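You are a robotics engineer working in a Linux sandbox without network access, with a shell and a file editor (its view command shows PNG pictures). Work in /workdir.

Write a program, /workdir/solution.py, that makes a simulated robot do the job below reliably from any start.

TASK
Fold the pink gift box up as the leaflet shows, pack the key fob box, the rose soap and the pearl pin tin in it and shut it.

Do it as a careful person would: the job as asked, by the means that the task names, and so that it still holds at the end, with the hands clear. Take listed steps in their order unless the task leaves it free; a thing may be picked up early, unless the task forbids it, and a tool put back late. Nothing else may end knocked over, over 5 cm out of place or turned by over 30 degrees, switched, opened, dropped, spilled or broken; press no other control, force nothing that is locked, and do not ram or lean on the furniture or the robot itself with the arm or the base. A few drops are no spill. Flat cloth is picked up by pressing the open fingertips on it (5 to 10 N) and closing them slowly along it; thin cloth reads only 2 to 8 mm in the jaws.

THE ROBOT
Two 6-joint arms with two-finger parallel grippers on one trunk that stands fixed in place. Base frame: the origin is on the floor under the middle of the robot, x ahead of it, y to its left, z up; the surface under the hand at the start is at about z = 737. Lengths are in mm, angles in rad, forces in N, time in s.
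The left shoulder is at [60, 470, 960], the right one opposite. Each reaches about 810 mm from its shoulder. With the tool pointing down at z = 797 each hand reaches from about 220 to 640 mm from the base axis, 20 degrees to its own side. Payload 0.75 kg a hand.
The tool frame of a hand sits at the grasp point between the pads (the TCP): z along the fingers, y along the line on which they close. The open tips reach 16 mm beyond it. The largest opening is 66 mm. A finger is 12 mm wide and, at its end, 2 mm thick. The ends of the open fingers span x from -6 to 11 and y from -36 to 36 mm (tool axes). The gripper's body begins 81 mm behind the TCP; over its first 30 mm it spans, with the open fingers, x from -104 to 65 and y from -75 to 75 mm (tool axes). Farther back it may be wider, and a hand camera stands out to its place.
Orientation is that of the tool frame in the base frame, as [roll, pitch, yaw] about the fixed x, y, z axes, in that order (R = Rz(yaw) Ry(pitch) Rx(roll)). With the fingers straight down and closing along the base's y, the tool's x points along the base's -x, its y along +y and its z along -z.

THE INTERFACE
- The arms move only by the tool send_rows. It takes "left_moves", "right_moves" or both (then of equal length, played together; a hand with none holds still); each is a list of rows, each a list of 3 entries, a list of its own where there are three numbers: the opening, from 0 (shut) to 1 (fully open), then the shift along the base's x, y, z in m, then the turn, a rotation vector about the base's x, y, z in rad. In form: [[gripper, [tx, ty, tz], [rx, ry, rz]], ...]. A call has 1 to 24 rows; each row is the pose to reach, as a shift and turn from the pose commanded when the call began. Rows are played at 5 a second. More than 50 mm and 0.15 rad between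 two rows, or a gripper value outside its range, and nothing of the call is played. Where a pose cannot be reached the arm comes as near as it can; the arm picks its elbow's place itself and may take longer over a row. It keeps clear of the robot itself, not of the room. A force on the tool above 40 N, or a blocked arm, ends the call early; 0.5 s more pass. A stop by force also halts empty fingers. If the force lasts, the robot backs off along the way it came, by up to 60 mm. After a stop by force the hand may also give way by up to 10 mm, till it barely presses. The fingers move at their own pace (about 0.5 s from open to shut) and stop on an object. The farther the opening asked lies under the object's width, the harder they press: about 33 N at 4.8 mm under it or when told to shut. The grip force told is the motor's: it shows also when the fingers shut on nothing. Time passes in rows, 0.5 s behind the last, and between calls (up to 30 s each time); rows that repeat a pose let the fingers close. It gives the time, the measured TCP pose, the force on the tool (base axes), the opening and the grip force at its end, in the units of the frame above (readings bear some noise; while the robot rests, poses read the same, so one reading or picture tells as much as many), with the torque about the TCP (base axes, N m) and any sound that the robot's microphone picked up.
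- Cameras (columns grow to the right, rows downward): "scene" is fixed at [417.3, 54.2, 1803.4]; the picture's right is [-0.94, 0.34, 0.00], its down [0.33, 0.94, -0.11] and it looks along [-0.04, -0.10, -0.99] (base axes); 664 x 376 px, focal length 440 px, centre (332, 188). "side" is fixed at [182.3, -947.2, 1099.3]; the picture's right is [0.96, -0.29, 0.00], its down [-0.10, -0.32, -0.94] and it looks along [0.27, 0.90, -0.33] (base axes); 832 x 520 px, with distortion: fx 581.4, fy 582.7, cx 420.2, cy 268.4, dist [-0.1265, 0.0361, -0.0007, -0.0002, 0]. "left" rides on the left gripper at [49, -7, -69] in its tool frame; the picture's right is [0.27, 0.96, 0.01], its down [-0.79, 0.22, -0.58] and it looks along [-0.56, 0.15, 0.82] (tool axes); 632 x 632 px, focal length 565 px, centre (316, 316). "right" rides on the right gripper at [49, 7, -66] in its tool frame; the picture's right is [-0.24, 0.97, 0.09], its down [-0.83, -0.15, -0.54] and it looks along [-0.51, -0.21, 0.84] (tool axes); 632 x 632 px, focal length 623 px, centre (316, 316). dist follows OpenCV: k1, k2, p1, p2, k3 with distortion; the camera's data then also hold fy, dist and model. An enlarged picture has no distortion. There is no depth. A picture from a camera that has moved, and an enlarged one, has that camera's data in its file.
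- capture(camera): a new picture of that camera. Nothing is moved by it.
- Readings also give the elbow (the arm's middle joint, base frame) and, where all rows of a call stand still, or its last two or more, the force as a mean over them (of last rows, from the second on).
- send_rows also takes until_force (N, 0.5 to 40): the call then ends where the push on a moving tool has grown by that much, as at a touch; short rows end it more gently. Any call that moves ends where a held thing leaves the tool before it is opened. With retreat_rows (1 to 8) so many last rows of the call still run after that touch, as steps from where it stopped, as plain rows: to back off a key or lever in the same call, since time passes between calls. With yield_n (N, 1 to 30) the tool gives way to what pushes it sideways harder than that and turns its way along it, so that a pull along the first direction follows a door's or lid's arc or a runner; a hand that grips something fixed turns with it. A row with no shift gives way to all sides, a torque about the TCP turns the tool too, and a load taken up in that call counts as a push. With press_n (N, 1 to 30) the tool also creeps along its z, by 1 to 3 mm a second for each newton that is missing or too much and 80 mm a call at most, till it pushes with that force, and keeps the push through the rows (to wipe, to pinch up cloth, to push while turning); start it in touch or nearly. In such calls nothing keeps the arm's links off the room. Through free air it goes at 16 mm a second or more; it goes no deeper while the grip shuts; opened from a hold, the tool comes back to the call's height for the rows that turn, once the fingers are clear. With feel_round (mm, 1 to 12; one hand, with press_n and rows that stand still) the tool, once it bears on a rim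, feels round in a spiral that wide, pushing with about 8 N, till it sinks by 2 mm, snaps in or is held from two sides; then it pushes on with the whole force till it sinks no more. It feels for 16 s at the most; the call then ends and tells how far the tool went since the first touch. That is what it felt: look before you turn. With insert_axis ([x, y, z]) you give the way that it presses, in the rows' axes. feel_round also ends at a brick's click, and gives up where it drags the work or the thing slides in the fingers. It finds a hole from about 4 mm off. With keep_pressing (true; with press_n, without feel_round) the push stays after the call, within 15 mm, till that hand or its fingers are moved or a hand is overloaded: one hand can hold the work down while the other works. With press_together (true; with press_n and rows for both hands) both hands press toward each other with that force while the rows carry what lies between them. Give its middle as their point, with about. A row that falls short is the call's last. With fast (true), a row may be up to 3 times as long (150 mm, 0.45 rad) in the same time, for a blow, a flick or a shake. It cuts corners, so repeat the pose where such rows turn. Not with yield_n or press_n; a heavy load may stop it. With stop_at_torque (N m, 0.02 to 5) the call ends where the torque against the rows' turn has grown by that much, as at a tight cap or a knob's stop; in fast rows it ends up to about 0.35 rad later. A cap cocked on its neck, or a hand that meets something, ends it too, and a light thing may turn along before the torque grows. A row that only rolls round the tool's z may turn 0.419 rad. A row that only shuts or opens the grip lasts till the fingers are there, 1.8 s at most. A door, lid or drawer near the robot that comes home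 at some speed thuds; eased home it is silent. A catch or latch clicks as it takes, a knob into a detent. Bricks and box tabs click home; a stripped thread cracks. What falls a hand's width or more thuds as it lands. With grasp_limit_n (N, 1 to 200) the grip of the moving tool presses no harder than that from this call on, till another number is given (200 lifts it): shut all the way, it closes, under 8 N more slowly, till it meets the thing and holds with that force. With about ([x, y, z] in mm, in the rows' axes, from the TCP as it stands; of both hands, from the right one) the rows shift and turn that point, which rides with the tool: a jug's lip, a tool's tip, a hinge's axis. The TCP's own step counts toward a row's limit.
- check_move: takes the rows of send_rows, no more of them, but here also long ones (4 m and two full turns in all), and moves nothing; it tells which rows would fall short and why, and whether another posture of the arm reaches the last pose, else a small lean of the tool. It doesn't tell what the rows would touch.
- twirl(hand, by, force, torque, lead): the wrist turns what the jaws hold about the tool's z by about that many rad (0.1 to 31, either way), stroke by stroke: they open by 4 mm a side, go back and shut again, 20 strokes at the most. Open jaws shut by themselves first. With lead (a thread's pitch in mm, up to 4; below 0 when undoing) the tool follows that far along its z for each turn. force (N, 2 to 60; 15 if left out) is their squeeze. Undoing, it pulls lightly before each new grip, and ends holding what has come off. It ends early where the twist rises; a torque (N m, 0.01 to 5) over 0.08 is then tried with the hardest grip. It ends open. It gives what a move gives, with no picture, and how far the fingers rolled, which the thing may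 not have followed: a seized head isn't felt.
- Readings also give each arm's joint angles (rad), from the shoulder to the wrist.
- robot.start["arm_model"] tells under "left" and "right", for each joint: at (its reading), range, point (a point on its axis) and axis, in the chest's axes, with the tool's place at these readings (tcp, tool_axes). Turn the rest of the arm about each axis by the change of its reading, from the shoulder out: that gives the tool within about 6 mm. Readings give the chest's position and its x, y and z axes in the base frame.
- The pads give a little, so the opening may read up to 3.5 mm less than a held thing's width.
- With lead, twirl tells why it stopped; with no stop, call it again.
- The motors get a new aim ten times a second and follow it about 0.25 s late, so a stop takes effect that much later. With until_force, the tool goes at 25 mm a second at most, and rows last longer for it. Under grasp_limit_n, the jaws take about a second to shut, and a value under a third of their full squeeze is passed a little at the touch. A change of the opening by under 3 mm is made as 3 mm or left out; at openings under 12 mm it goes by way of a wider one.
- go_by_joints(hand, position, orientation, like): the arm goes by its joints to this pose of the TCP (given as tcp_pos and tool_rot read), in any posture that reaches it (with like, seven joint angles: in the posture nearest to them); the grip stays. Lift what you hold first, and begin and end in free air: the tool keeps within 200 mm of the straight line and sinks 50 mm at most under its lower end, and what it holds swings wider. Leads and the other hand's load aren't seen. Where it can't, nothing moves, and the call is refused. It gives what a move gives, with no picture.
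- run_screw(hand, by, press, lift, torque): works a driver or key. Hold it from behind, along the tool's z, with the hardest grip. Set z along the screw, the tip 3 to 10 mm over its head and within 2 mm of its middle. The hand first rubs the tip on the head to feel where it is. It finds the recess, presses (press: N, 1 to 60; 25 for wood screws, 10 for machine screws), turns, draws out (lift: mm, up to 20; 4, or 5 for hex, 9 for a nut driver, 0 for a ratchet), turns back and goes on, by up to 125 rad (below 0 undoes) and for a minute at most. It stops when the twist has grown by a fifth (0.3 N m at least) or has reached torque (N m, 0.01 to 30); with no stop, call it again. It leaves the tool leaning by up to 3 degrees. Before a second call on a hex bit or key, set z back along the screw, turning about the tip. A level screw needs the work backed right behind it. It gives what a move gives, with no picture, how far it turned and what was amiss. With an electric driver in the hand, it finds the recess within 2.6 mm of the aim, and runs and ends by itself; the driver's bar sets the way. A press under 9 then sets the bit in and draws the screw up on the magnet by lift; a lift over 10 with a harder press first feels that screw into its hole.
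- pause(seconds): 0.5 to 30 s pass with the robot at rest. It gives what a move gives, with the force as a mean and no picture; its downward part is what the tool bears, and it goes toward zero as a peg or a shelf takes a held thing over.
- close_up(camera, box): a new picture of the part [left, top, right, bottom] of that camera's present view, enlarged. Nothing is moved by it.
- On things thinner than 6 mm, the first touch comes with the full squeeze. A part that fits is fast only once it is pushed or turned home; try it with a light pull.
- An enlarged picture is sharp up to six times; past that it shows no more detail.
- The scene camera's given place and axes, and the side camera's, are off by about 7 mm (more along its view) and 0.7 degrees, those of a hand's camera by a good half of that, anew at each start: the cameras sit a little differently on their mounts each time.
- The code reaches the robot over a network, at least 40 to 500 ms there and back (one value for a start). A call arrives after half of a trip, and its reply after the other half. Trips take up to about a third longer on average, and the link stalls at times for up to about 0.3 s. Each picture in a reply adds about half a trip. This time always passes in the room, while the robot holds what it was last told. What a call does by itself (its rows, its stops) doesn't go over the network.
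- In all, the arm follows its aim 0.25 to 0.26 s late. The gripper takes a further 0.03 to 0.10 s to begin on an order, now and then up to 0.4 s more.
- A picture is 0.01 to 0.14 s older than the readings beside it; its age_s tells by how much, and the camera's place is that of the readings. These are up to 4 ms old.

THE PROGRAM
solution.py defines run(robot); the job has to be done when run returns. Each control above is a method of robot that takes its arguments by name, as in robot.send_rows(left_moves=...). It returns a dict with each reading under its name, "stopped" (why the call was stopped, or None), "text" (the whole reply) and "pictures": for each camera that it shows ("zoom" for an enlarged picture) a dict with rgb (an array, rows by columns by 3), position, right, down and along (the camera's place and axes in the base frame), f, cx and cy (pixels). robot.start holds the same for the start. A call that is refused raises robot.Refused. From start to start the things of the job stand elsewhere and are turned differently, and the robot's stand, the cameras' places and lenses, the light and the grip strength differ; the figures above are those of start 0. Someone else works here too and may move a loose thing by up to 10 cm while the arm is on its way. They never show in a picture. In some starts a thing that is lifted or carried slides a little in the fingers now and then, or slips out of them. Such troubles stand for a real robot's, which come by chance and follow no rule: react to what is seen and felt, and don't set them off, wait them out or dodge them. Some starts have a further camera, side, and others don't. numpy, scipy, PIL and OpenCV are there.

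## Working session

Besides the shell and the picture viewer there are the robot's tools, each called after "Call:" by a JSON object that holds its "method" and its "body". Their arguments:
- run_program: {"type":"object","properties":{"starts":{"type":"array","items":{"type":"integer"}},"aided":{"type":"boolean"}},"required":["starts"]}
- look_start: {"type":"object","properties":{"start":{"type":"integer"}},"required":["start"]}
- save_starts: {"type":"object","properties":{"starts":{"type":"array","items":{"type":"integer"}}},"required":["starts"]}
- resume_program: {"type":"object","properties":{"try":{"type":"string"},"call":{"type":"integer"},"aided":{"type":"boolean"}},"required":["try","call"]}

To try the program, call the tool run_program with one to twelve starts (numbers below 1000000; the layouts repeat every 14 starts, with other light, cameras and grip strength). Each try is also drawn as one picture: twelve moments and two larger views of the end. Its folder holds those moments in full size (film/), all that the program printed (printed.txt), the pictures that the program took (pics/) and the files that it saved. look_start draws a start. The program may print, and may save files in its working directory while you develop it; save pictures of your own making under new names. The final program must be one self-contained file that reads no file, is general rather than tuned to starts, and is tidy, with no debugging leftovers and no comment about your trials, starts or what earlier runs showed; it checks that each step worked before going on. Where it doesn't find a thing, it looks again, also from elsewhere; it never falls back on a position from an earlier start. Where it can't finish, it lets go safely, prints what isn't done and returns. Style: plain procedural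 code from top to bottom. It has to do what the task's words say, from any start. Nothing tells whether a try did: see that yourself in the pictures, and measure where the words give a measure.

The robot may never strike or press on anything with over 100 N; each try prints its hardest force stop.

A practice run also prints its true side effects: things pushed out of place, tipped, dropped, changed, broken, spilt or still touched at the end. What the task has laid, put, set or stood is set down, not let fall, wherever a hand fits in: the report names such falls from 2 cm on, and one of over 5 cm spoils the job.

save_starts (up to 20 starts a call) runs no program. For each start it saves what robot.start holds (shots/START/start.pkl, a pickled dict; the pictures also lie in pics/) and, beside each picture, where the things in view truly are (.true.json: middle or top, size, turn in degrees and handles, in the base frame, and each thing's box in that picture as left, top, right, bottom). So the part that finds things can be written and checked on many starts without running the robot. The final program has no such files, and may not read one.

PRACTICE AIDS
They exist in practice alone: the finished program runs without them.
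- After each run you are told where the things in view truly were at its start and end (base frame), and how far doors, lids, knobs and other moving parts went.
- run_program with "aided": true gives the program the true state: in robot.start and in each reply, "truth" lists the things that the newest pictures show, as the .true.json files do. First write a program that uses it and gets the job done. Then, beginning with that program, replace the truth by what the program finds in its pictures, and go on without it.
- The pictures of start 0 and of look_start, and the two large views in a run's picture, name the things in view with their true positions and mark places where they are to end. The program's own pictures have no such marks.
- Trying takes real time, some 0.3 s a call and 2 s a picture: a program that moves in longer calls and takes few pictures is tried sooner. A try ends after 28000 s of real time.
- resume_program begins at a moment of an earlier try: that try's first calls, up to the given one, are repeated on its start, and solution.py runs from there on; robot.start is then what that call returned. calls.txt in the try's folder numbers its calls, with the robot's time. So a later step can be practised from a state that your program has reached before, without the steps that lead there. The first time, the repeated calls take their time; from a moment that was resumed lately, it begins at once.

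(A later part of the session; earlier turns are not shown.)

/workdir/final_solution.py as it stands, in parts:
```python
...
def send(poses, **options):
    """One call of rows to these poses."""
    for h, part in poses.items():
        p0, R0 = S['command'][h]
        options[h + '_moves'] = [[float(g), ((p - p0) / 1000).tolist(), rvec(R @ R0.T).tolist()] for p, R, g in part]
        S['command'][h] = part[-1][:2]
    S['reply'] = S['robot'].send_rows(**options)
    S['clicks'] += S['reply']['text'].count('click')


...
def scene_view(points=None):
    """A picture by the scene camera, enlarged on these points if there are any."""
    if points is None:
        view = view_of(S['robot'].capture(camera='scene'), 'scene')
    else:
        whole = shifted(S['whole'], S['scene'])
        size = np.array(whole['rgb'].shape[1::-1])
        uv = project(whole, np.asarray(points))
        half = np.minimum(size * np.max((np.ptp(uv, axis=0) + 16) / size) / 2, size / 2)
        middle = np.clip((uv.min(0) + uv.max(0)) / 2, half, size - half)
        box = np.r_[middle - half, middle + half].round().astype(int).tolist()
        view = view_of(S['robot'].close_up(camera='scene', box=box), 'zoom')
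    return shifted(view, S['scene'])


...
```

Call:
{"method": "run_program", "body": {"starts": [140014,280015,420016,560017,700018,840019,980020,210021,350022,490023,630025,770026]}}

```text
start 140014: the program ran to its end; ended at 1001 s after 520 calls; force stops 0; side effects: none; picture: runs/109_start140014/film.png
truly, at the start (base frame, mm): pink gift box middle [371.0, -136.0, 738.0], turned 165.0 degrees; key fob box middle [333.0, 129.0, 747.0], turned -150.0 degrees; pink gift box inside top [371.0, -138.0, 740.0], turned 165.0 degrees; rose soap middle [408.0, 252.0, 747.0], turned 127.0 degrees; pearl pin tin middle [434.0, 153.0, 746.0], turned -42.0 degrees; pink gift box back wall middle [343.0, -240.0, 738.0], turned to -0.0 degrees (shut 90.0, open 0.0); pink gift box left side middle [480.0, -166.0, 738.0], turned to -0.0 degrees (shut 90.0, open 0.0); pink gift box left back ear middle [452.0, -269.0, 738.0], turned to 0.0 degrees (shut 90.0, open 0.0); pink gift box right side middle [262.0, -106.0, 738.0], turned to -0.0 degrees (shut 90.0, open 0.0); pink gift box front wall middle [399.0, -31.0, 738.0], turned to -0.0 degrees (shut 90.0, open 0.0); pink gift box right back ear middle [234.0, -210.0, 738.0], turned to 0.0 degrees (shut 90.0, open 0.0); pink gift box left front ear middle [508.0, -62.0, 738.0], turned to -0.0 degrees (shut 90.0, open 0.0); pink gift box wall top middle [407.0, -3.0, 738.0], turned to -0.0 degrees (shut 90.0, open 0.0); pink gift box right front ear middle [290.0, -3.0, 738.0], turned to -0.0 degrees (shut 90.0, open 0.0); pink gift box lid middle [316.0, -340.0, 738.0], turned to 0.0 degrees (shut 90.0, open 0.0); pink gift box inner wall middle [415.0, 26.0, 738.0], turned to -0.0 degrees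 (shut 90.0, open 0.0)
truly, at the end (base frame, mm): pink gift box middle [354.0, 13.0, 738.0], turned -178.0 degrees; key fob box middle [387.0, 9.0, 750.0], turned -88.0 degrees; pink gift box inside top [354.0, 11.0, 740.0], turned -178.0 degrees; rose soap middle [321.0, 36.0, 750.0], turned -177.0 degrees; pearl pin tin middle [323.0, -26.0, 749.0], turned -66.0 degrees; grey plug middle [363.0, -670.0, 743.0], turned -1.0 degrees
truly, parts that move: pink gift box back wall turns from 90 (shut) to 0 (open) degrees: -0 at the start, -1.9 to 90.5 on the way, 89.2 at the end; pink gift box left side turns from 90 (shut) to 0 (open) degrees: -0 at the start, -0 to 162.6 on the way, 89.3 at the end; pink gift box left back ear turns from 90 (shut) to 0 (open) degrees: 0 at the start, -75.9 to 153.8 on the way, 89.6 at the end; pink gift box right side turns from 90 (shut) to 0 (open) degrees: -0 at the start, -0 to 158.9 on the way, 89.3 at the end; pink gift box front wall turns from 90 (shut) to 0 (open) degrees: -0 at the start, -0.8 to 90.6 on the way, 89.6 at the end; pink gift box right back ear turns from 90 (shut) to 0 (open) degrees: 0 at the start, -62.5 to 156.5 on the way, 89.6 at the end; pink gift box left front ear turns from 90 (shut) to 0 (open) degrees: -0 at the start, -75.7 to 155.7 on the way, 89.6 at the end; pink gift box wall top turns from 90 (shut) to 0 (open) degrees: -0 at the start, -0.1 to 79.5 on the way, 76.2 at the end
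The box is folded, packed and shut.

start 280015: the program ran to its end; ended at 1059 s after 526 calls; force stops 0; side effects: none; picture: runs/109_start280015/film.png
truly, at the start (base frame, mm): pink gift box middle [478.0, -113.0, 735.0], turned 180.0 degrees; key fob box middle [354.0, 151.0, 743.0], turned 136.0 degrees; pink gift box inside top [478.0, -115.0, 737.0], turned 180.0 degrees; rose soap middle [444.0, 217.0, 743.0], turned -172.0 degrees; pearl pin tin middle [528.0, 192.0, 744.0], turned 138.0 degrees; pink gift box right side middle [365.0, -113.0, 735.0], turned to -0.0 degrees (shut 90.0, open 0.0); pink gift box right front ear middle [365.0, -5.0, 735.0], turned to -0.0 degrees (shut 90.0, open 0.0); pink gift box right back ear middle [364.0, -220.0, 735.0], turned to 0.0 degrees (shut 90.0, open 0.0); pink gift box inner wall middle [478.0, 55.0, 735.0], turned to -0.0 degrees (shut 90.0, open 0.0); pink gift box front wall middle [478.0, -5.0, 735.0], turned to -0.0 degrees (shut 90.0, open 0.0); pink gift box wall top middle [478.0, 25.0, 735.0], turned to -0.0 degrees (shut 90.0, open 0.0); pink gift box back wall middle [477.0, -221.0, 735.0], turned to -0.0 degrees (shut 90.0, open 0.0); pink gift box right lid wing middle [375.0, -327.0, 735.0], turned to 0.0 degrees (shut 90.0, open 0.0); pink gift box left side middle [591.0, -113.0, 735.0], turned to -0.0 degrees (shut 90.0, open 0.0); pink gift box left front ear middle [591.0, -6.0, 735.0], turned to -0.0 degrees (shut 90.0, open 0.0); pink gift box lid middle [477.0, -324.0, 735.0], turned to 0.0 degrees (shut 90.0, open 0.0)
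truly, at the end (base frame, mm): pink gift box middle [359.0, 22.0, 735.0], turned 180.0 degrees; key fob box middle [393.0, 21.0, 746.0], turned -92.0 degrees; pink gift box inside top [359.0, 20.0, 737.0], turned 180.0 degrees; rose soap middle [328.0, 49.0, 746.0], turned 179.0 degrees; pearl pin tin middle [327.0, -12.0, 747.0], turned 106.0 degrees; grey plug middle [445.0, -679.0, 740.0], turned 4.0 degrees
truly, parts that move: pink gift box right side turns from 90 (shut) to 0 (open) degrees: -0 at the start, -0 to 148.4 on the way, 89.5 at the end; pink gift box right front ear turns from 90 (shut) to 0 (open) degrees: -0 at the start, -28.3 to 158.9 on the way, 89.6 at the end; pink gift box right back ear turns from 90 (shut) to 0 (open) degrees: 0 at the start, -26.4 to 156.1 on the way, 89.5 at the end; pink gift box inner wall turns from 90 (shut) to 0 (open) degrees: -0 at the start, -0 to 132 on the way, 102.7 at the end; pink gift box front wall turns from 90 (shut) to 0 (open) degrees: -0 at the start, -3.7 to 90.6 on the way, 89.6 at the end; pink gift box wall top turns from 90 (shut) to 0 (open) degrees: -0 at the start, -0.1 to 80.4 on the way, 76.3 at the end; pink gift box back wall turns from 90 (shut) to 0 (open) degrees: -0 at the start, -2 to 90.5 on the way, 88.6 at the end; pink gift box right lid wing turns from 90 (shut) to 0 (open) degrees: 0 at the start, 0 to 152.8 on the way, 88 at the end
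The box is folded, packed and shut.

start 420016: the program ran to its end; ended at 1208 s after 585 calls; force stops 0; side effects: none; picture: runs/109_start420016/film.png
truly, at the start (base frame, mm): pink gift box middle [387.0, -42.0, 735.0], turned 152.0 degrees; key fob box middle [602.0, 343.0, 743.0], turned -88.0 degrees; pink gift box inside top [386.0, -44.0, 736.0], turned 152.0 degrees; rose soap middle [484.0, 272.0, 743.0], turned 171.0 degrees; pearl pin tin middle [412.0, 308.0, 742.0], turned 148.0 degrees; pink gift box back wall middle [336.0, -137.0, 735.0], turned to -0.0 degrees (shut 90.0, open 0.0); pink gift box right side middle [288.0, 11.0, 735.0], turned to -0.0 degrees (shut 90.0, open 0.0); pink gift box right back ear middle [237.0, -83.0, 735.0], turned to 0.0 degrees (shut 90.0, open 0.0); pink gift box left side middle [487.0, -96.0, 735.0], turned to -0.0 degrees (shut 90.0, open 0.0); pink gift box left back ear middle [436.0, -190.0, 735.0], turned to 0.0 degrees (shut 90.0, open 0.0); pink gift box front wall middle [439.0, 53.0, 735.0], turned to -0.0 degrees (shut 90.0, open 0.0); pink gift box lid middle [287.0, -228.0, 735.0], turned to 0.0 degrees (shut 90.0, open 0.0); pink gift box right front ear middle [339.0, 106.0, 735.0], turned to -0.0 degrees (shut 90.0, open 0.0); pink gift box wall top middle [453.0, 80.0, 735.0], turned to -0.0 degrees (shut 90.0, open 0.0); pink gift box right lid wing middle [195.0, -183.0, 735.0], turned to 0.0 degrees (shut 90.0, open 0.0); pink gift box left front ear middle [538.0, -1.0, 735.0], turned to -0.0 degrees (shut 90.0, open 0.0)
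truly, at the end (base frame, mm): pink gift box middle [374.0, 9.0, 735.0], turned -179.0 degrees; key fob box middle [408.0, 9.0, 746.0], turned -89.0 degrees; pink gift box inside top [374.0, 7.0, 736.0], turned -179.0 degrees; rose soap middle [345.0, 35.0, 746.0], turned -180.0 degrees; pearl pin tin middle [342.0, -27.0, 745.0], turned 158.0 degrees; grey plug middle [305.0, -496.0, 739.0], turned -7.0 degrees
truly, parts that move: pink gift box back wall turns from 90 (shut) to 0 (open) degrees: -0 at the start, -2.7 to 90.5 on the way, 87.7 at the end; pink gift box right side turns from 90 (shut) to 0 (open) degrees: -0 at the start, -0 to 159.3 on the way, 89.9 at the end; pink gift box right back ear turns from 90 (shut) to 0 (open) degrees: 0 at the start, -63.2 to 157 on the way, 89.5 at the end; pink gift box left side turns from 90 (shut) to 0 (open) degrees: -0 at the start, -0 to 161.5 on the way, 89.5 at the end; pink gift box left back ear turns from 90 (shut) to 0 (open) degrees: 0 at the start, -69.5 to 155.7 on the way, 89.5 at the end; pink gift box front wall turns from 90 (shut) to 0 (open) degrees: -0 at the start, -5.4 to 90.6 on the way, 89.7 at the end; pink gift box lid turns from 90 (shut) to 0 (open) degrees: 0 at the start, -5.3 to 93.5 on the way, 93.5 at the end; pink gift box right front ear turns from 90 (shut) to 0 (open) degrees: -0 at the start, -63 to 158.3 on the way, 89.6 at the end
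Could not lock the front wall: the flap does not come up
The box is folded, packed and shut.

start 560017: the program ran to its end; ended at 1178 s after 550 calls; force stops 2, the hardest at 40 N; side effects: none; picture: runs/109_start560017/film.png
truly, at the start (base frame, mm): pink gift box middle [395.0, -35.0, 739.0], turned 170.0 degrees; key fob box middle [388.0, 256.0, 747.0], turned -134.0 degrees; pink gift box inside top [395.0, -37.0, 741.0], turned 170.0 degrees; rose soap middle [569.0, 128.0, 747.0], turned -1.0 degrees; pearl pin tin middle [581.0, 265.0, 748.0], turned -14.0 degrees; pink gift box back wall middle [377.0, -142.0, 739.0], turned to -0.0 degrees (shut 90.0, open 0.0); pink gift box right back ear middle [266.0, -123.0, 739.0], turned to 0.0 degrees (shut 90.0, open 0.0); pink gift box right side middle [284.0, -17.0, 739.0], turned to -0.0 degrees (shut 90.0, open 0.0); pink gift box lid middle [360.0, -244.0, 739.0], turned to 0.0 degrees (shut 90.0, open 0.0); pink gift box left back ear middle [489.0, -160.0, 739.0], turned to 0.0 degrees (shut 90.0, open 0.0); pink gift box right lid wing middle [259.0, -230.0, 739.0], turned to 0.0 degrees (shut 90.0, open 0.0); pink gift box left side middle [507.0, -54.0, 739.0], turned to -0.0 degrees (shut 90.0, open 0.0); pink gift box front wall middle [414.0, 71.0, 739.0], turned to -0.0 degrees (shut 90.0, open 0.0); pink gift box right front ear middle [302.0, 89.0, 739.0], turned to -0.0 degrees (shut 90.0, open 0.0); pink gift box wall top middle [419.0, 101.0, 739.0], turned to -0.0 degrees (shut 90.0, open 0.0); pink gift box inner wall middle [423.0, 130.0, 739.0], turned to -0.0 degrees (shut 90.0, open 0.0)
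truly, at the end (base frame, mm): pink gift box middle [365.0, 15.0, 739.0], turned -180.0 degrees; key fob box middle [401.0, 13.0, 750.0], turned -90.0 degrees; pink gift box inside top [365.0, 13.0, 741.0], turned -180.0 degrees; rose soap middle [334.0, 36.0, 750.0], turned 0.0 degrees; pearl pin tin middle [333.0, -17.0, 751.0], turned -44.0 degrees
truly, parts that move: pink gift box back wall turns from 90 (shut) to 0 (open) degrees: -0 at the start, -2 to 90.5 on the way, 88.6 at the end; pink gift box right back ear turns from 90 (shut) to 0 (open) degrees: 0 at the start, -50.4 to 154.2 on the way, 89.5 at the end; pink gift box right side turns from 90 (shut) to 0 (open) degrees: -0 at the start, -0 to 155.2 on the way, 89.3 at the end; pink gift box lid turns from 90 (shut) to 0 (open) degrees: 0 at the start, -7 to 92 on the way, 92 at the end; pink gift box left back ear turns from 90 (shut) to 0 (open) degrees: 0 at the start, -63.1 to 156.8 on the way, 89.5 at the end; pink gift box right lid wing turns from 90 (shut) to 0 (open) degrees: 0 at the start, 0 to 150.8 on the way, 88 at the end; pink gift box left side turns from 90 (shut) to 0 (open) degrees: -0 at the start, -0 to 159.7 on the way, 89.4 at the end; pink gift box front wall turns from 90 (shut) to 0 (open) degrees: -0 at the start, -0.6 to 90.6 on the way, 89.6 at the end
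Could not lock the front wall: a pose is out of reach
Withdrawing the right hand: a pose is out of reach
Withdrawing the right hand: a pose is out of reach
Withdrawing the left hand: stopped in row 4 (left hand): the force on the tool passed its limit at 40 N (the readings are from after the stop) (hand on the other arm); the commanded pose is now the measured one
Withdrawing the left hand: stopped in row 3 (left hand): the force on the tool passed its limit at 40 N (the readings are from after the stop) (hand on the other arm); the commanded pose is now the measured one
The box is folded, packed and shut.

start 700018: the program ran to its end; ended at 1022 s after 476 calls; force stops 0; side effects: none; picture: runs/109_start700018/film.png
truly, at the start (base frame, mm): pink gift box middle [395.0, -13.0, 735.0], turned -179.0 degrees; key fob box middle [404.0, 385.0, 743.0], turned 174.0 degrees; pink gift box inside top [395.0, -15.0, 737.0], turned -179.0 degrees; rose soap middle [523.0, 276.0, 743.0], turned -164.0 degrees; pearl pin tin middle [252.0, 241.0, 743.0], turned 58.0 degrees; pink gift box inner wall middle [391.0, 154.0, 735.0], turned to -0.0 degrees (shut 90.0, open 0.0); pink gift box right side middle [282.0, -16.0, 735.0], turned to -0.0 degrees (shut 90.0, open 0.0); pink gift box wall top middle [392.0, 125.0, 735.0], turned to -0.0 degrees (shut 90.0, open 0.0); pink gift box right front ear middle [280.0, 92.0, 735.0], turned to -0.0 degrees (shut 90.0, open 0.0); pink gift box right back ear middle [284.0, -123.0, 735.0], turned to 0.0 degrees (shut 90.0, open 0.0); pink gift box front wall middle [393.0, 95.0, 735.0], turned to -0.0 degrees (shut 90.0, open 0.0); pink gift box back wall middle [397.0, -121.0, 735.0], turned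 to -0.0 degrees (shut 90.0, open 0.0); pink gift box left front ear middle [506.0, 97.0, 735.0], turned to -0.0 degrees (shut 90.0, open 0.0); pink gift box right lid wing middle [297.0, -230.0, 735.0], turned to 0.0 degrees (shut 90.0, open 0.0); pink gift box left side middle [508.0, -11.0, 735.0], turned to -0.0 degrees (shut 90.0, open 0.0); pink gift box lid middle [399.0, -224.0, 735.0], turned to 0.0 degrees (shut 90.0, open 0.0)
truly, at the end (base frame, mm): pink gift box middle [355.0, 14.0, 735.0], turned -179.0 degrees; key fob box middle [388.0, 16.0, 746.0], turned 90.0 degrees; pink gift box inside top [355.0, 13.0, 737.0], turned -179.0 degrees; rose soap middle [325.0, 39.0, 746.0], turned 180.0 degrees; pearl pin tin middle [322.0, -26.0, 746.0], turned 147.0 degrees; grey plug middle [339.0, -504.0, 740.0], turned 1.0 degrees
truly, parts that move: pink gift box inner wall turns from 90 (shut) to 0 (open) degrees: -0 at the start, -0 to 129.3 on the way, 101.9 at the end; pink gift box right side turns from 90 (shut) to 0 (open) degrees: -0 at the start, -0 to 150.3 on the way, 89.3 at the end; pink gift box wall top turns from 90 (shut) to 0 (open) degrees: -0 at the start, -0 to 80.2 on the way, 77.1 at the end; pink gift box right front ear turns from 90 (shut) to 0 (open) degrees: -0 at the start, -34.3 to 156.2 on the way, 89.6 at the end; pink gift box right back ear turns from 90 (shut) to 0 (open) degrees: 0 at the start, -31.7 to 155.2 on the way, 89.6 at the end; pink gift box front wall turns from 90 (shut) to 0 (open) degrees: -0 at the start, -3 to 90.6 on the way, 89.6 at the end; pink gift box back wall turns from 90 (shut) to 0 (open) degrees: -0 at the start, -1.9 to 90.5 on the way, 89.4 at the end; pink gift box left front ear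 turns from 90 (shut) to 0 (open) degrees: -0 at the start, -64.4 to 154.6 on the way, 89.6 at the end
The box is folded, packed and shut.

start 840019: the program ran to its end; ended at 1071 s after 520 calls; force stops 0; side effects: none; picture: runs/109_start840019/film.png
truly, at the start (base frame, mm): pink gift box middle [409.0, -80.0, 735.0], turned 147.0 degrees; key fob box middle [277.0, 271.0, 743.0], turned 112.0 degrees; pink gift box inside top [409.0, -82.0, 736.0], turned 147.0 degrees; rose soap middle [412.0, 236.0, 743.0], turned -78.0 degrees; pearl pin tin middle [502.0, 215.0, 743.0], turned 73.0 degrees; pink gift box right side middle [314.0, -19.0, 735.0], turned to -0.0 degrees (shut 90.0, open 0.0); pink gift box right back ear middle [256.0, -109.0, 735.0], turned to 0.0 degrees (shut 90.0, open 0.0); pink gift box back wall middle [351.0, -171.0, 735.0], turned to -0.0 degrees (shut 90.0, open 0.0); pink gift box right front ear middle [373.0, 71.0, 735.0], turned to -0.0 degrees (shut 90.0, open 0.0); pink gift box front wall middle [468.0, 11.0, 735.0], turned to -0.0 degrees (shut 90.0, open 0.0); pink gift box left side middle [504.0, -142.0, 735.0], turned to -0.0 degrees (shut 90.0, open 0.0); pink gift box right lid wing middle [207.0, -205.0, 735.0], turned to 0.0 degrees (shut 90.0, open 0.0); pink gift box lid middle [295.0, -258.0, 735.0], turned to 0.0 degrees (shut 90.0, open 0.0); pink gift box left back ear middle [446.0, -232.0, 735.0], turned to 0.0 degrees (shut 90.0, open 0.0); pink gift box wall top middle [485.0, 36.0, 735.0], turned to -0.0 degrees (shut 90.0, open 0.0); pink gift box inner wall middle [500.0, 60.0, 735.0], turned to -0.0 degrees (shut 90.0, open 0.0)
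truly, at the end (base frame, mm): pink gift box middle [356.0, 9.0, 735.0], turned -180.0 degrees; key fob box middle [387.0, 12.0, 746.0], turned 91.0 degrees; pink gift box inside top [356.0, 7.0, 736.0], turned -180.0 degrees; rose soap middle [324.0, 35.0, 746.0], turned 0.0 degrees; pearl pin tin middle [324.0, -26.0, 746.0], turned 44.0 degrees; grey plug middle [321.0, -551.0, 739.0], turned -2.0 degrees
truly, parts that move: pink gift box right side turns from 90 (shut) to 0 (open) degrees: -0 at the start, -0 to 153.4 on the way, 89.3 at the end; pink gift box right back ear turns from 90 (shut) to 0 (open) degrees: 0 at the start, -43.5 to 153.1 on the way, 89.6 at the end; pink gift box back wall turns from 90 (shut) to 0 (open) degrees: -0 at the start, -1.9 to 90.5 on the way, 90 at the end; pink gift box right front ear turns from 90 (shut) to 0 (open) degrees: -0 at the start, -43.2 to 156.7 on the way, 89.6 at the end; pink gift box front wall turns from 90 (shut) to 0 (open) degrees: -0 at the start, -3 to 90.6 on the way, 89.7 at the end; pink gift box left side turns from 90 (shut) to 0 (open) degrees: -0 at the start, -0 to 158.1 on the way, 89.4 at the end; pink gift box right lid wing turns from 90 (shut) to 0 (open) degrees: 0 at the start, 0 to 152 on the way, 88 at the end; pink gift box lid turns from 90 (shut) to 0 (open) degrees: 0 at the start, -5.5 to 90.7 on the way, 90.7 at the end
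The box is folded, packed and shut.

start 980020: the program ran to its end; ended at 1108 s after 524 calls; force stops 0; side effects: none; picture: runs/109_start980020/film.png
truly, at the start (base frame, mm): pink gift box middle [419.0, -78.0, 734.0], turned 160.0 degrees; key fob box middle [519.0, 208.0, 742.0], turned 58.0 degrees; pink gift box inside top [419.0, -79.0, 736.0], turned 160.0 degrees; rose soap middle [421.0, 330.0, 742.0], turned 118.0 degrees; pearl pin tin middle [294.0, 162.0, 742.0], turned 143.0 degrees; pink gift box right side middle [313.0, -40.0, 734.0], turned to -0.0 degrees (shut 90.0, open 0.0); pink gift box right front ear middle [349.0, 61.0, 734.0], turned to -0.0 degrees (shut 90.0, open 0.0); pink gift box front wall middle [456.0, 24.0, 734.0], turned to -0.0 degrees (shut 90.0, open 0.0); pink gift box right back ear middle [277.0, -141.0, 734.0], turned to 0.0 degrees (shut 90.0, open 0.0); pink gift box back wall middle [383.0, -180.0, 734.0], turned to -0.0 degrees (shut 90.0, open 0.0); pink gift box wall top middle [466.0, 52.0, 734.0], turned to -0.0 degrees (shut 90.0, open 0.0); pink gift box inner wall middle [475.0, 80.0, 734.0], turned to -0.0 degrees (shut 90.0, open 0.0); pink gift box left side middle [526.0, -116.0, 734.0], turned to -0.0 degrees (shut 90.0, open 0.0); pink gift box left front ear middle [562.0, -14.0, 734.0], turned to -0.0 degrees (shut 90.0, open 0.0); pink gift box left back ear middle [490.0, -217.0, 734.0], turned to 0.0 degrees (shut 90.0, open 0.0); pink gift box right lid wing middle [251.0, -246.0, 734.0], turned to 0.0 degrees (shut 90.0, open 0.0)
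truly, at the end (base frame, mm): pink gift box middle [355.0, 17.0, 734.0], turned -176.0 degrees; key fob box middle [389.0, 19.0, 745.0], turned 94.0 degrees; pink gift box inside top [356.0, 16.0, 736.0], turned -176.0 degrees; rose soap middle [325.0, 40.0, 745.0], turned -176.0 degrees; pearl pin tin middle [324.0, -24.0, 745.0], turned -155.0 degrees; grey plug middle [460.0, -582.0, 739.0], turned 5.0 degrees
truly, parts that move: pink gift box right side turns from 90 (shut) to 0 (open) degrees: -0 at the start, -0 to 155 on the way, 89.3 at the end; pink gift box right front ear turns from 90 (shut) to 0 (open) degrees: -0 at the start, -48.4 to 157.4 on the way, 89.6 at the end; pink gift box front wall turns from 90 (shut) to 0 (open) degrees: -0 at the start, -2 to 90.6 on the way, 89.6 at the end; pink gift box right back ear turns from 90 (shut) to 0 (open) degrees: 0 at the start, -48.4 to 155.4 on the way, 89.6 at the end; pink gift box back wall turns from 90 (shut) to 0 (open) degrees: -0 at the start, -2 to 90.5 on the way, 89.5 at the end; pink gift box wall top turns from 90 (shut) to 0 (open) degrees: -0 at the start, -0.1 to 80.5 on the way, 77.6 at the end; pink gift box inner wall turns from 90 (shut) to 0 (open) degrees: -0 at the start, -0 to 131.3 on the way, 101.4 at the end; pink gift box left side turns from 90 (shut) to 0 (open) degrees: -0 at the start, -0 to 156.7 on the way, 89.3 at the end
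The box is folded, packed and shut.

start 210021: the program ran to its end; ended at 1281 s after 606 calls; force stops 0; side effects: none; picture: runs/109_start210021/film.png
truly, at the start (base frame, mm): pink gift box middle [326.0, -194.0, 737.0], turned 157.0 degrees; key fob box middle [377.0, 89.0, 746.0], turned 172.0 degrees; pink gift box inside top [325.0, -196.0, 738.0], turned 157.0 degrees; rose soap middle [537.0, -26.0, 745.0], turned 16.0 degrees; pearl pin tin middle [529.0, -186.0, 745.0], turned 82.0 degrees; pink gift box left back ear middle [387.0, -337.0, 737.0], turned to 0.0 degrees (shut 90.0, open 0.0); pink gift box left side middle [430.0, -238.0, 737.0], turned to -0.0 degrees (shut 90.0, open 0.0); pink gift box back wall middle [283.0, -294.0, 737.0], turned to -0.0 degrees (shut 90.0, open 0.0); pink gift box left lid wing middle [336.0, -432.0, 737.0], turned to 0.0 degrees (shut 90.0, open 0.0); pink gift box lid middle [243.0, -388.0, 737.0], turned to 0.0 degrees (shut 90.0, open 0.0); pink gift box left front ear middle [472.0, -139.0, 737.0], turned to -0.0 degrees (shut 90.0, open 0.0); box leaflet middle [521.0, -542.0, 868.0], turned -131.0 degrees; pink gift box right back ear middle [180.0, -249.0, 737.0], turned to 0.0 degrees (shut 90.0, open 0.0); pink gift box right front ear middle [264.0, -51.0, 737.0], turned to -0.0 degrees (shut 90.0, open 0.0); pink gift box front wall middle [368.0, -94.0, 737.0], turned to -0.0 degrees (shut 90.0, open 0.0); pink gift box right side middle [222.0, -150.0, 737.0], turned to -0.0 degrees (shut 90.0, open 0.0)
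truly, at the end (base frame, mm): pink gift box middle [356.0, 13.0, 737.0], turned 180.0 degrees; key fob box middle [390.0, 15.0, 749.0], turned 90.0 degrees; pink gift box inside top [356.0, 12.0, 738.0], turned 180.0 degrees; rose soap middle [323.0, 37.0, 748.0], turned 179.0 degrees; pearl pin tin middle [322.0, -32.0, 748.0], turned 121.0 degrees; box leaflet middle [521.0, -542.0, 868.0], turned -131.0 degrees; folded pink t-shirt middle [466.0, 775.0, 766.0], turned 143.0 degrees; folded green t-shirt middle [467.0, 767.0, 745.0], turned 140.0 degrees
truly, parts that move: pink gift box left back ear turns from 90 (shut) to 0 (open) degrees: 0 at the start, -72.4 to 155.8 on the way, 89.5 at the end; pink gift box left side turns from 90 (shut) to 0 (open) degrees: -0 at the start, -0 to 162 on the way, 89.6 at the end; pink gift box back wall turns from 90 (shut) to 0 (open) degrees: -0 at the start, -2 to 90.5 on the way, 87.9 at the end; pink gift box left lid wing turns from 90 (shut) to 0 (open) degrees: 0 at the start, 0 to 152.6 on the way, 88 at the end; pink gift box lid turns from 90 (shut) to 0 (open) degrees: 0 at the start, -6.6 to 92.2 on the way, 92.2 at the end; pink gift box left front ear turns from 90 (shut) to 0 (open) degrees: -0 at the start, -72.2 to 155.3 on the way, 89.6 at the end; pink gift box right back ear turns from 90 (shut) to 0 (open) degrees: 0 at the start, -57.1 to 156.9 on the way, 89.5 at the end; pink gift box right front ear turns from 90 (shut) to 0 (open) degrees: -0 at the start, -56.8 to 158.8 on the way, 89.6 at the end
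The box is folded, packed and shut.

start 350022: the program ran to its end; ended at 1055 s after 555 calls; force stops 0; side effects: none; picture: runs/109_start350022/film.png
truly, at the start (base frame, mm): pink gift box middle [423.0, -93.0, 734.0], turned -143.0 degrees; key fob box middle [589.0, 160.0, 742.0], turned 51.0 degrees; pink gift box inside top [424.0, -95.0, 735.0], turned -143.0 degrees; rose soap middle [327.0, 167.0, 743.0], turned 11.0 degrees; pearl pin tin middle [529.0, 56.0, 741.0], turned -84.0 degrees; pink gift box right front ear middle [268.0, -75.0, 734.0], turned to -0.0 degrees (shut 90.0, open 0.0); pink gift box front wall middle [358.0, -7.0, 734.0], turned to -0.0 degrees (shut 90.0, open 0.0); pink gift box wall top middle [340.0, 17.0, 734.0], turned to -0.0 degrees (shut 90.0, open 0.0); pink gift box right side middle [332.0, -161.0, 734.0], turned to 0.0 degrees (shut 90.0, open 0.0); pink gift box inner wall middle [323.0, 41.0, 734.0], turned to -0.0 degrees (shut 90.0, open 0.0); pink gift box left front ear middle [449.0, 60.0, 734.0], turned to -0.0 degrees (shut 90.0, open 0.0); pink gift box right back ear middle [397.0, -247.0, 734.0], turned to 0.0 degrees (shut 90.0, open 0.0); pink gift box back wall middle [488.0, -180.0, 734.0], turned to -0.0 degrees (shut 90.0, open 0.0); pink gift box left side middle [514.0, -26.0, 734.0], turned to -0.0 degrees (shut 90.0, open 0.0); pink gift box left back ear middle [578.0, -112.0, 734.0], turned to 0.0 degrees (shut 90.0, open 0.0)
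truly, at the end (base frame, mm): pink gift box middle [353.0, 9.0, 734.0], turned -178.0 degrees; key fob box middle [387.0, 15.0, 745.0], turned 93.0 degrees; pink gift box inside top [353.0, 7.0, 735.0], turned -178.0 degrees; rose soap middle [319.0, 33.0, 746.0], turned 1.0 degrees; pearl pin tin middle [322.0, -27.0, 744.0], turned -131.0 degrees; grey plug middle [406.0, -715.0, 738.0], turned 0.0 degrees
truly, parts that move: pink gift box right front ear turns from 90 (shut) to 0 (open) degrees: -0 at the start, -44.2 to 158.1 on the way, 89.6 at the end; pink gift box front wall turns from 90 (shut) to 0 (open) degrees: -0 at the start, -3.7 to 90.6 on the way, 89.6 at the end; pink gift box wall top turns from 90 (shut) to 0 (open) degrees: -0 at the start, -0.1 to 80.2 on the way, 76.2 at the end; pink gift box right side turns from 90 (shut) to 0 (open) degrees: 0 at the start, 0 to 153.6 on the way, 89.3 at the end; pink gift box inner wall turns from 90 (shut) to 0 (open) degrees: -0 at the start, -0 to 130.8 on the way, 102.8 at the end; pink gift box left front ear turns from 90 (shut) to 0 (open) degrees: -0 at the start, -62.7 to 156.4 on the way, 89.6 at the end; pink gift box right back ear turns from 90 (shut) to 0 (open) degrees: 0 at the start, -43 to 155.9 on the way, 89.6 at the end; pink gift box back wall turns from 90 (shut) to 0 (open) degrees: -0 at the start, -3.5 to 90.5 on the way, 89.6 at the end
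The box is folded, packed and shut.

start 490023: the program ran to its end; ended at 1115 s after 526 calls; force stops 0; side effects: none; picture: runs/109_start490023/film.png
truly, at the start (base frame, mm): pink gift box middle [404.0, -90.0, 733.0], turned 17.0 degrees; key fob box middle [476.0, 358.0, 741.0], turned -176.0 degrees; pink gift box inside top [404.0, -88.0, 735.0], turned 17.0 degrees; rose soap middle [387.0, 352.0, 742.0], turned -89.0 degrees; pearl pin tin middle [265.0, 401.0, 741.0], turned 35.0 degrees; pink gift box back wall middle [372.0, 13.0, 733.0], turned to -0.0 degrees (shut 90.0, open 0.0); pink gift box left back ear middle [264.0, -21.0, 733.0], turned to 0.0 degrees (shut 90.0, open 0.0); pink gift box lid middle [341.0, 112.0, 733.0], turned to 0.0 degrees (shut 90.0, open 0.0); pink gift box left side middle [296.0, -124.0, 733.0], turned to -0.0 degrees (shut 90.0, open 0.0); pink gift box right back ear middle [480.0, 47.0, 733.0], turned to 0.0 degrees (shut 90.0, open 0.0); pink gift box left lid wing middle [242.0, 84.0, 733.0], turned to 0.0 degrees (shut 90.0, open 0.0); pink gift box right side middle [512.0, -56.0, 733.0], turned to -0.0 degrees (shut 90.0, open 0.0); pink gift box right lid wing middle [438.0, 146.0, 733.0], turned to 0.0 degrees (shut 90.0, open 0.0); pink gift box front wall middle [437.0, -193.0, 733.0], turned to -0.0 degrees (shut 90.0, open 0.0); pink gift box lid flap middle [311.0, 205.0, 733.0], turned to 0.0 degrees (shut 90.0, open 0.0); pink gift box left front ear middle [329.0, -226.0, 733.0], turned to -0.0 degrees (shut 90.0, open 0.0)
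truly, at the end (base frame, mm): pink gift box middle [346.0, 14.0, 733.0], turned -1.0 degrees; key fob box middle [377.0, 20.0, 744.0], turned 89.0 degrees; pink gift box inside top [346.0, 16.0, 735.0], turned -1.0 degrees; rose soap middle [311.0, -7.0, 745.0], turned -1.0 degrees; pearl pin tin middle [313.0, 57.0, 744.0], turned -36.0 degrees; grey plug middle [340.0, -465.0, 738.0], turned 1.0 degrees
truly, parts that move: pink gift box back wall turns from 90 (shut) to 0 (open) degrees: -0 at the start, -2.5 to 90.5 on the way, 88.4 at the end; pink gift box left back ear turns from 90 (shut) to 0 (open) degrees: 0 at the start, -43.5 to 153 on the way, 89.5 at the end; pink gift box lid turns from 90 (shut) to 0 (open) degrees: 0 at the start, -12 to 92.8 on the way, 92.8 at the end; pink gift box left side turns from 90 (shut) to 0 (open) degrees: -0 at the start, -0 to 153.6 on the way, 89.4 at the end; pink gift box right back ear turns from 90 (shut) to 0 (open) degrees: 0 at the start, -49.3 to 158.9 on the way, 89.5 at the end; pink gift box left lid wing turns from 90 (shut) to 0 (open) degrees: 0 at the start, 0 to 149.7 on the way, 88 at the end; pink gift box right side turns from 90 (shut) to 0 (open) degrees: -0 at the start, -0 to 155.3 on the way, 89.8 at the end; pink gift box right lid wing turns from 90 (shut) to 0 (open) degrees: 0 at the start, 0 to 153.5 on the way, 88.3 at the end
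The box is folded, packed and shut.

start 630025: the program ran to its end; ended at 1039 s after 537 calls; force stops 0; side effects: none; picture: runs/109_start630025/film.png
truly, at the start (base frame, mm): pink gift box middle [351.0, -132.0, 734.0], turned -169.0 degrees; key fob box middle [556.0, 201.0, 742.0], turned -82.0 degrees; pink gift box inside top [352.0, -134.0, 736.0], turned -169.0 degrees; rose soap middle [275.0, 159.0, 743.0], turned -108.0 degrees; pearl pin tin middle [547.0, -18.0, 743.0], turned -163.0 degrees; pink gift box inner wall middle [320.0, 33.0, 734.0], turned to -0.0 degrees (shut 90.0, open 0.0); pink gift box wall top middle [325.0, 4.0, 734.0], turned to -0.0 degrees (shut 90.0, open 0.0); pink gift box left front ear middle [442.0, -5.0, 734.0], turned to -0.0 degrees (shut 90.0, open 0.0); pink gift box front wall middle [331.0, -26.0, 734.0], turned to -0.0 degrees (shut 90.0, open 0.0); pink gift box right side middle [240.0, -153.0, 734.0], turned to -0.0 degrees (shut 90.0, open 0.0); pink gift box left side middle [462.0, -110.0, 734.0], turned to -0.0 degrees (shut 90.0, open 0.0); pink gift box right front ear middle [220.0, -48.0, 734.0], turned to -0.0 degrees (shut 90.0, open 0.0); pink gift box back wall middle [372.0, -238.0, 734.0], turned to -0.0 degrees (shut 90.0, open 0.0); pink gift box right back ear middle [261.0, -259.0, 734.0], turned to 0.0 degrees (shut 90.0, open 0.0); pink gift box left back ear middle [483.0, -216.0, 734.0], turned to 0.0 degrees (shut 90.0, open 0.0); pink gift box lid middle [391.0, -339.0, 734.0], turned to 0.0 degrees (shut 90.0, open 0.0)
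truly, at the end (base frame, mm): pink gift box middle [358.0, 14.0, 734.0], turned -179.0 degrees; key fob box middle [391.0, 17.0, 745.0], turned -88.0 degrees; pink gift box inside top [358.0, 12.0, 736.0], turned -179.0 degrees; rose soap middle [324.0, 39.0, 746.0], turned -179.0 degrees; pearl pin tin middle [325.0, -19.0, 746.0], turned -152.0 degrees; grey plug middle [253.0, -655.0, 739.0], turned -7.0 degrees
truly, parts that move: pink gift box inner wall turns from 90 (shut) to 0 (open) degrees: -0 at the start, -0 to 128.6 on the way, 102.2 at the end; pink gift box wall top turns from 90 (shut) to 0 (open) degrees: -0 at the start, -0.1 to 79.8 on the way, 76.8 at the end; pink gift box left front ear turns from 90 (shut) to 0 (open) degrees: -0 at the start, -56.3 to 159.3 on the way, 89.6 at the end; pink gift box front wall turns from 90 (shut) to 0 (open) degrees: -0 at the start, -4.2 to 90.6 on the way, 89.6 at the end; pink gift box right side turns from 90 (shut) to 0 (open) degrees: -0 at the start, -0 to 154.6 on the way, 89.3 at the end; pink gift box left side turns from 90 (shut) to 0 (open) degrees: -0 at the start, -0 to 157.4 on the way, 89.3 at the end; pink gift box right front ear turns from 90 (shut) to 0 (open) degrees: -0 at the start, -48.6 to 155.9 on the way, 89.6 at the end; pink gift box back wall turns from 90 (shut) to 0 (open) degrees: -0 at the start, -1.9 to 90.5 on the way, 89.5 at the end
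The box is folded, packed and shut.

start 770026: the program ran to its end; ended at 1067 s after 514 calls; force stops 0; side effects: none; picture: runs/109_start770026/film.png
truly, at the start (base frame, mm): pink gift box middle [404.0, -80.0, 742.0], turned -169.0 degrees; key fob box middle [408.0, 305.0, 751.0], turned -142.0 degrees; pink gift box inside top [404.0, -82.0, 744.0], turned -169.0 degrees; rose soap middle [515.0, 251.0, 750.0], turned 94.0 degrees; pearl pin tin middle [687.0, 258.0, 750.0], turned 76.0 degrees; pink gift box right side middle [293.0, -103.0, 742.0], turned to 0.0 degrees (shut 90.0, open 0.0); pink gift box right front ear middle [272.0, 3.0, 742.0], turned to -0.0 degrees (shut 90.0, open 0.0); pink gift box front wall middle [382.0, 26.0, 742.0], turned to -0.0 degrees (shut 90.0, open 0.0); pink gift box right back ear middle [314.0, -208.0, 742.0], turned to 0.0 degrees (shut 90.0, open 0.0); pink gift box wall top middle [377.0, 55.0, 742.0], turned to -0.0 degrees (shut 90.0, open 0.0); pink gift box inner wall middle [371.0, 84.0, 742.0], turned to -0.0 degrees (shut 90.0, open 0.0); pink gift box back wall middle [425.0, -187.0, 742.0], turned to -0.0 degrees (shut 90.0, open 0.0); pink gift box left side middle [515.0, -58.0, 742.0], turned to -0.0 degrees (shut 90.0, open 0.0); pink gift box left front ear middle [493.0, 47.0, 742.0], turned to -0.0 degrees (shut 90.0, open 0.0); pink gift box right lid wing middle [346.0, -311.0, 742.0], turned to 0.0 degrees (shut 90.0, open 0.0); pink gift box left back ear middle [536.0, -164.0, 742.0], turned to 0.0 degrees (shut 90.0, open 0.0)
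truly, at the end (base frame, mm): pink gift box middle [357.0, 16.0, 742.0], turned -180.0 degrees; key fob box middle [394.0, 8.0, 754.0], turned -89.0 degrees; pink gift box inside top [357.0, 14.0, 744.0], turned -180.0 degrees; rose soap middle [325.0, 39.0, 753.0], turned -179.0 degrees; pearl pin tin middle [327.0, -15.0, 753.0], turned 6.0 degrees; grey plug middle [341.0, -560.0, 747.0], turned -7.0 degrees
truly, parts that move: pink gift box right side turns from 90 (shut) to 0 (open) degrees: 0 at the start, 0 to 161.5 on the way, 89.3 at the end; pink gift box right front ear turns from 90 (shut) to 0 (open) degrees: -0 at the start, -70.3 to 157.4 on the way, 89.6 at the end; pink gift box front wall turns from 90 (shut) to 0 (open) degrees: -0 at the start, -1.4 to 90.6 on the way, 89.6 at the end; pink gift box right back ear turns from 90 (shut) to 0 (open) degrees: 0 at the start, -70.4 to 156.5 on the way, 89.6 at the end; pink gift box wall top turns from 90 (shut) to 0 (open) degrees: -0 at the start, -0.1 to 80.2 on the way, 77.7 at the end; pink gift box inner wall turns from 90 (shut) to 0 (open) degrees: -0 at the start, -0 to 131.7 on the way, 101.4 at the end; pink gift box back wall turns from 90 (shut) to 0 (open) degrees: -0 at the start, -2.6 to 90.5 on the way, 89.5 at the end; pink gift box left side turns from 90 (shut) to 0 (open) degrees: -0 at the start, -0 to 157.1 on the way, 89.3 at the end
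The box is folded, packed and shut.
```

```bash
cd /workdir && cp final_solution.py final_109.py && cp -r src src_bak_109 && ls runs/109_start560017 && head -3 runs/109_start560017/calls.txt && sed -n 215,330p runs/109_start560017/calls.txt | awk '{printf "%s:%s:%s ", $1, $2, $NF}' | sed 's/send_rows/s/g; s/close_up/Z/g; s/capture/C/g'; echo; ls runs/109_start560017/pics | grep zoom.png | tr '\n' ' '; grep -c close_up runs/109_start560017/calls.txt; sed -n '/^def lock_front/,$p' src/f_fold.py | tail -5;  sed -n '/^def hover/,/^def hold_box/p' src/f_fold.py
```

```text
calls.txt
film
film.png
pics
printed.txt
solution.py
1 4.7 s send_rows
2 5.0 s capture
3 5.5 s close_up
215:463.8:s 216:466.8:s 217:471.6:s 218:472.7:s 219:475.9:s 220:478.3:s 221:482.6:s 222:484.1:s 223:487.0:s 224:491.8:s 225:492.9:s 226:496.1:s 227:498.5:s 228:501.1:s 229:505.9:s 230:507.3:s 231:507.6:Z 232:509.0:Z 233:514.5:s 234:516.1:s 235:517.9:s 236:519.7:s 237:520.0:Z 238:524.9:s 239:526.7:s 240:528.1:s 241:529.9:s 242:532.4:s 243:534.2:s 244:535.9:s 245:537.7:s 246:540.0:s 247:541.8:s 248:545.8:s 249:547.2:s 250:549.0:s 251:551.0:s 252:553.3:s 253:555.6:s 254:557.4:s 255:559.2:s 256:561.5:s 257:565.5:s 258:566.9:s 259:570.7:s 260:574.5:s 261:577.1:s 262:580.5:s 263:582.3:s 264:584.5:s 265:589.2:s 266:589.5:Z 267:594.6:s 268:596.4:s 269:600.2:s 270:602.0:s 271:603.8:s 272:605.2:s 273:606.6:s 274:608.0:s 275:609.3:s 276:610.7:s 277:612.4:s 278:613.5:s 279:615.0:s 280:616.4:s 281:618.2:s 282:620.2:s 283:622.0:s 284:624.7:s 285:627.1:s 286:629.1:s 287:629.4:Z 288:631.4:s 289:632.8:s 290:633.8:s 291:636.6:s 292:638.2:s 293:639.6:s 294:642.4:s 295:643.7:s 296:645.5:s 297:648.2:s 298:649.6:s 299:654.4:s 300:656.4:s 301:656.7:Z 302:662.2:s 303:663.8:s 304:665.6:s 305:667.4:s 306:667.6:Z 307:670.1:s 308:671.5:s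 309:672.9:s 310:674.5:s 311:674.8:Z 312:676.7:s 313:681.1:s 314:682.9:s 315:686.6:s 316:688.4:s 317:690.2:s 318:691.6:s 319:693.0:s 320:694.5:s 321:695.9:s 322:697.7:s 323:698.9:s 324:700.3:s 325:702.2:s 326:704.0:s 327:706.0:s 328:708.6:s 329:711.0:s 330:712.8:s 
003_zoom.png 042_zoom.png 044_zoom.png 046_zoom.png 048_zoom.png 049_zoom.png 050_zoom.png 051_zoom.png 052_zoom.png 059_zoom.png 069_zoom.png 070_zoom.png 077_zoom.png 120_zoom.png 126_zoom.png 132_zoom.png 171_zoom.png 172_zoom.png 178_zoom.png 213_zoom.png 214_zoom.png 220_zoom.png 225_zoom.png 246_zoom.png 252_zoom.png 273_zoom.png 274_zoom.png 279_zoom.png 311_zoom.png 333_zoom.png 348_zoom.png 353_zoom.png 358_zoom.png 379_zoom.png 412_zoom.png 419_zoom.png 435_zoom.png 442_zoom.png 456_zoom.png 471_zoom.png 480_zoom.png 487_zoom.png 491_zoom.png 492_zoom.png 501_zoom.png 508_zoom.png 509_zoom.png 510_zoom.png 511_zoom.png 528_zoom.png 529_zoom.png 538_zoom.png 546_zoom.png 547_zoom.png 548_zoom.png 549_zoom.png 559_zoom.png 567_zoom.png 568_zoom.png 570_zoom.png 592_zoom.png 61
                lift_front(front)
                draw_back(rear, station(374, -8))
        roll_front(front)
        let_go(rear, 1)
        click_tabs(front, rear)
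def hover(h, tip, R, grip, height=90):
    """Bring the fingers to a height over a place, rising first if they are low."""
    level = max(tip[2] + height, S['pose'][2] + 90)
    if aim(h)[0][2] < level - 15:
        move(h, np.r_[aim(h)[0][:2], level])
    swing({h: (np.r_[tip[:2], level], R)}, grip)


def poses_to(goal):
    """The box's poses on the straight way to another one."""
    change = goal - S['pose']
    return [S['pose'] + t * change for t in np.linspace(0, 1, 3 + int(max(np.linalg.norm(change[:2]) / 6, abs(change[3]) / 2)))]


def draw_to(goal, *hands):
    """Slide the box to another pose with the hand that holds it, or with the hands that hold it down."""
    paths, ends = {}, {}
    for h in hands:
        tip, R, force = S['goal'][h]
        spot = in_box(np.r_[tip_now(h)[:2], tip[2]])
        paths[h] = [to(at(*spot, pose=pose), turn(Z, (pose[3] - S['pose'][3]) * (len(hands) == 1)) @ R, force=force)
                    for pose in poses_to(goal)]
        ends[h] = paths[h][-1][0]
    together(80, **paths)
    for _ in range(2):
        together(**{h: [to(aim(h)[0] + (ends[h] - tip_now(h)) * [1, 1, 0], force=S['goal'][h][2])] for h in hands})
    together(**{h: [to(np.r_[tip_now(h)[:2], ends[h][2]], force=S['goal'][h][2])] for h in hands})
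    S['pose'] = goal


def slide_blank():
    """Press on the flat blank with both hands and draw it to where both reach all its parts."""
    look()
    goal = station(395, np.clip(S['pose'][1] * near_side(), -30, -10))
    for _ in range(5):
        if np.linalg.norm((goal - S['pose']) * [1, 0.6, 0, 2.5]) < 16:
            return
        clear_room(poses_to(goal) + [station(365, 0)])
        before = S['pose']
        spots = {h: at(0, y, CARD) for h, y in zip(roles(), (-160, 180 if at(0, 180)[1] * near_side() > -300 else 110))}
        for h, spot in spots.items():
            hover(h, spot, easy_axes(h, [spot, at(*in_box(spot), pose=goal)]), 0)
            move(h, spot + 14 * Z)
        look()
        if np.linalg.norm(S['pose'] - before) < 12:
            together(**{h: [spots[h], to(force=-7 * Z)] for h in HANDS})
            draw_to(goal, *HANDS)
        together(100, **{h: [to(), tip_now(h) + 10 * Z, tip_now(h) + 70 * Z] for h in HANDS})
        park(*HANDS)
        look()
    raise RuntimeError('the flat box does not slide to where both hands reach it')


def rocking_axes(h, hinge, out, leans):
    """Axes of a hand that straddles a crease, tilted along it as little as the reach allows."""
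    crease = cross(out, Z)
    choices = []
    for tilt in np.radians(np.arange(-30, 31, 5)):
        for x in (crease, -crease):
            R = frame(np.sin(tilt) * crease - np.cos(tilt) * Z, x)
            strains = [strain(h, hinge + turn(crease, a) @ (25 * out), turn(crease, a) @ R) for a in leans]
            choices.append((2 * max(strains)**2 + max(strains[-1], 0.7)**4 + abs(tilt) + 0.3 * (x @ heading(h, hinge)), R))
    return min(choices, key=lambda c: c[0])[1]


def raise_flap(h, name, hinge, length):
    """Raise a flap with one hand, crease it past upright, and end holding it upright.

    One finger stands on the card inside the crease, the other squeezes the flap's cut edge, and the
    hand rocks on the first. Each rock leaves the flap resting higher, till the fingers shut on its faces."""
    out = way(*PANELS[name][1])
    R = rocking_axes(h, hinge, out, (-3, 20, 44))
    crease, press = cross(out, Z), min(18, 25 - friction(h, hinge, R))
    hinge = foot = hinge + (CARD + 5 * abs(R[2, 0])) * Z

    def rocked(a, gap, force, grip=None, height=0):
        return to(foot + height * Z + turn(crease, a) @ out * gap / 2, turn(crease, a) @ R, grip, -force * Z)

    def drift(a):
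        return out * ((tip_now(h) - foot) @ out - width(h) / 2 * np.cos(np.radians(a)))
    resting = S['angle'][name] * (S['angle'][name] > 24)  # from above, less than that looks the same as flat
    for stroke in range(9):
        reach, last = length * np.cos(np.radians(resting)), 0
        foot, force = hinge - min(61 - reach, 16) * out, press if resting < 15 or stroke > 1 else min(press, 13)
        if stroke == 0:
            hover(h, *rocked(-2, OPENING, 0)[:2], 1)
            move(h, rocked(-2, OPENING, 0, height=25))
        move(h, rocked(-2, OPENING, 0, height=9))
        if resting > 31:
            closing = zip((-2, -2, 2, 7, 12, 14, 14, 10, 5, 0), np.linspace(60, 0, 10))
            push(h, rocked(-2, OPENING, 0), *[rocked(a, gap + 6, 6, gap / OPENING) for a, gap in closing], rest=3, grasp_limit_n=25)
            tr('pinch' + G(h), h)  # DEV
            if 0.8 < width(h) < 12:
                break
            resting, hinge = 0, hinge + 3 * out
        else:
            push(h, rocked(-2, OPENING, 0), rocked(-2, OPENING, force))
            for limit in (14, 13.9, 13.8):
                push(h, rocked(-2, OPENING - 4, force, (reach - 12) / OPENING), rest=5, grasp_limit_n=limit)
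                if squeeze(h) > 10 or width(h) < reach - 8:
                    break
            foot, inside, firm = foot + drift(0), width(h) + 1 - reach, squeeze(h) > 10
            while last < 40 and width(h) > reach - 8 and inside > min(1, 5 - 2 * stroke):
                last += 8.4
                push(h, *[rocked(a, width(h) - 4, force - a / 12) for a in np.linspace(last - 7, last, 4)], grasp_limit_n=14 + last / 100)
                force -= max(0, felt(h) - 28)
            gave = width(h) < reach - 8
            if not (last or firm) or gave and (resting > 20 or squeeze(h) > 3):
                resting = 32
            else:
                resting = max(resting, 0.55 * (last - 8.4 * gave + resting) - 3)
            tr('rocked %d' % last + G(h), h)  # DEV
            foot = foot + drift(last)
            if firm:
                hinge = foot + max(inside - 2, -4) * out
        push(h, rocked(last, width(h), 0), to(), *[rocked(last, gap, 0, gap / OPENING, 1) for gap in np.linspace(width(h), OPENING, 3)[1:]],
             *[rocked(a, OPENING, 0, height=3) for a in np.arange(last, -2, -5)], rocked(-2, OPENING, 0, height=9))
    else:
        raise RuntimeError('the flap does not come up')
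    foot = foot + drift(0)
    push(h, *[rocked(a, CARD, 1) for a in range(0, 40, 3)], grasp_limit_n=200)
    push(h, *[rocked(a, CARD, 0) for a in np.linspace(39, -5, 8)])


def let_go(h, opening=0.7, rise=75):
    push(h, to(grip=opening), to(), to(), aim(h)[0] + rise * Z, speed=120, grasp_limit_n=200)


def easy_across(h, place, across, lean=20):
    """Axes of fingers that close along a level line, and lean about it, if they can, by so many degrees."""
    along = cross(across, Z)
    along = along * np.sign(along @ heading(h, place))
    choices = []
    for tilt in np.radians(np.arange(0, 41, 5)):
        for x, dislike in ((along, 0), (-along, 0.2)):
            R = frame(np.sin(tilt) * along - np.cos(tilt) * Z, x)
            choices.append((2 * strain(h, place, R)**2 + abs(tilt - np.radians(lean)) + dislike, R))
    return min(choices, key=lambda c: c[0])[1]


def hold_down(h, place, across, force, opening, lean=20):
    """Press on a place with both fingertips of a hand."""
    R = easy_across(h, place, across, lean)
    tip = place + 5 * abs(R[2, 0]) * Z
    hover(h, tip, R, opening)
    move(h, tip + 12 * Z)
    push(h, tip, to(force=-force * Z))


def draw_back(h, goal):
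    """Draw the box to the goal, if it lies elsewhere, with the hand that holds it down."""
    for slack in (10, 18):
        if np.linalg.norm((S['pose'] - goal) * [1, 0.7, 0, 2]) > slack:
            draw_to(goal, h)
            look()


def hold_box(h, y, force, goal, lean=20):
```

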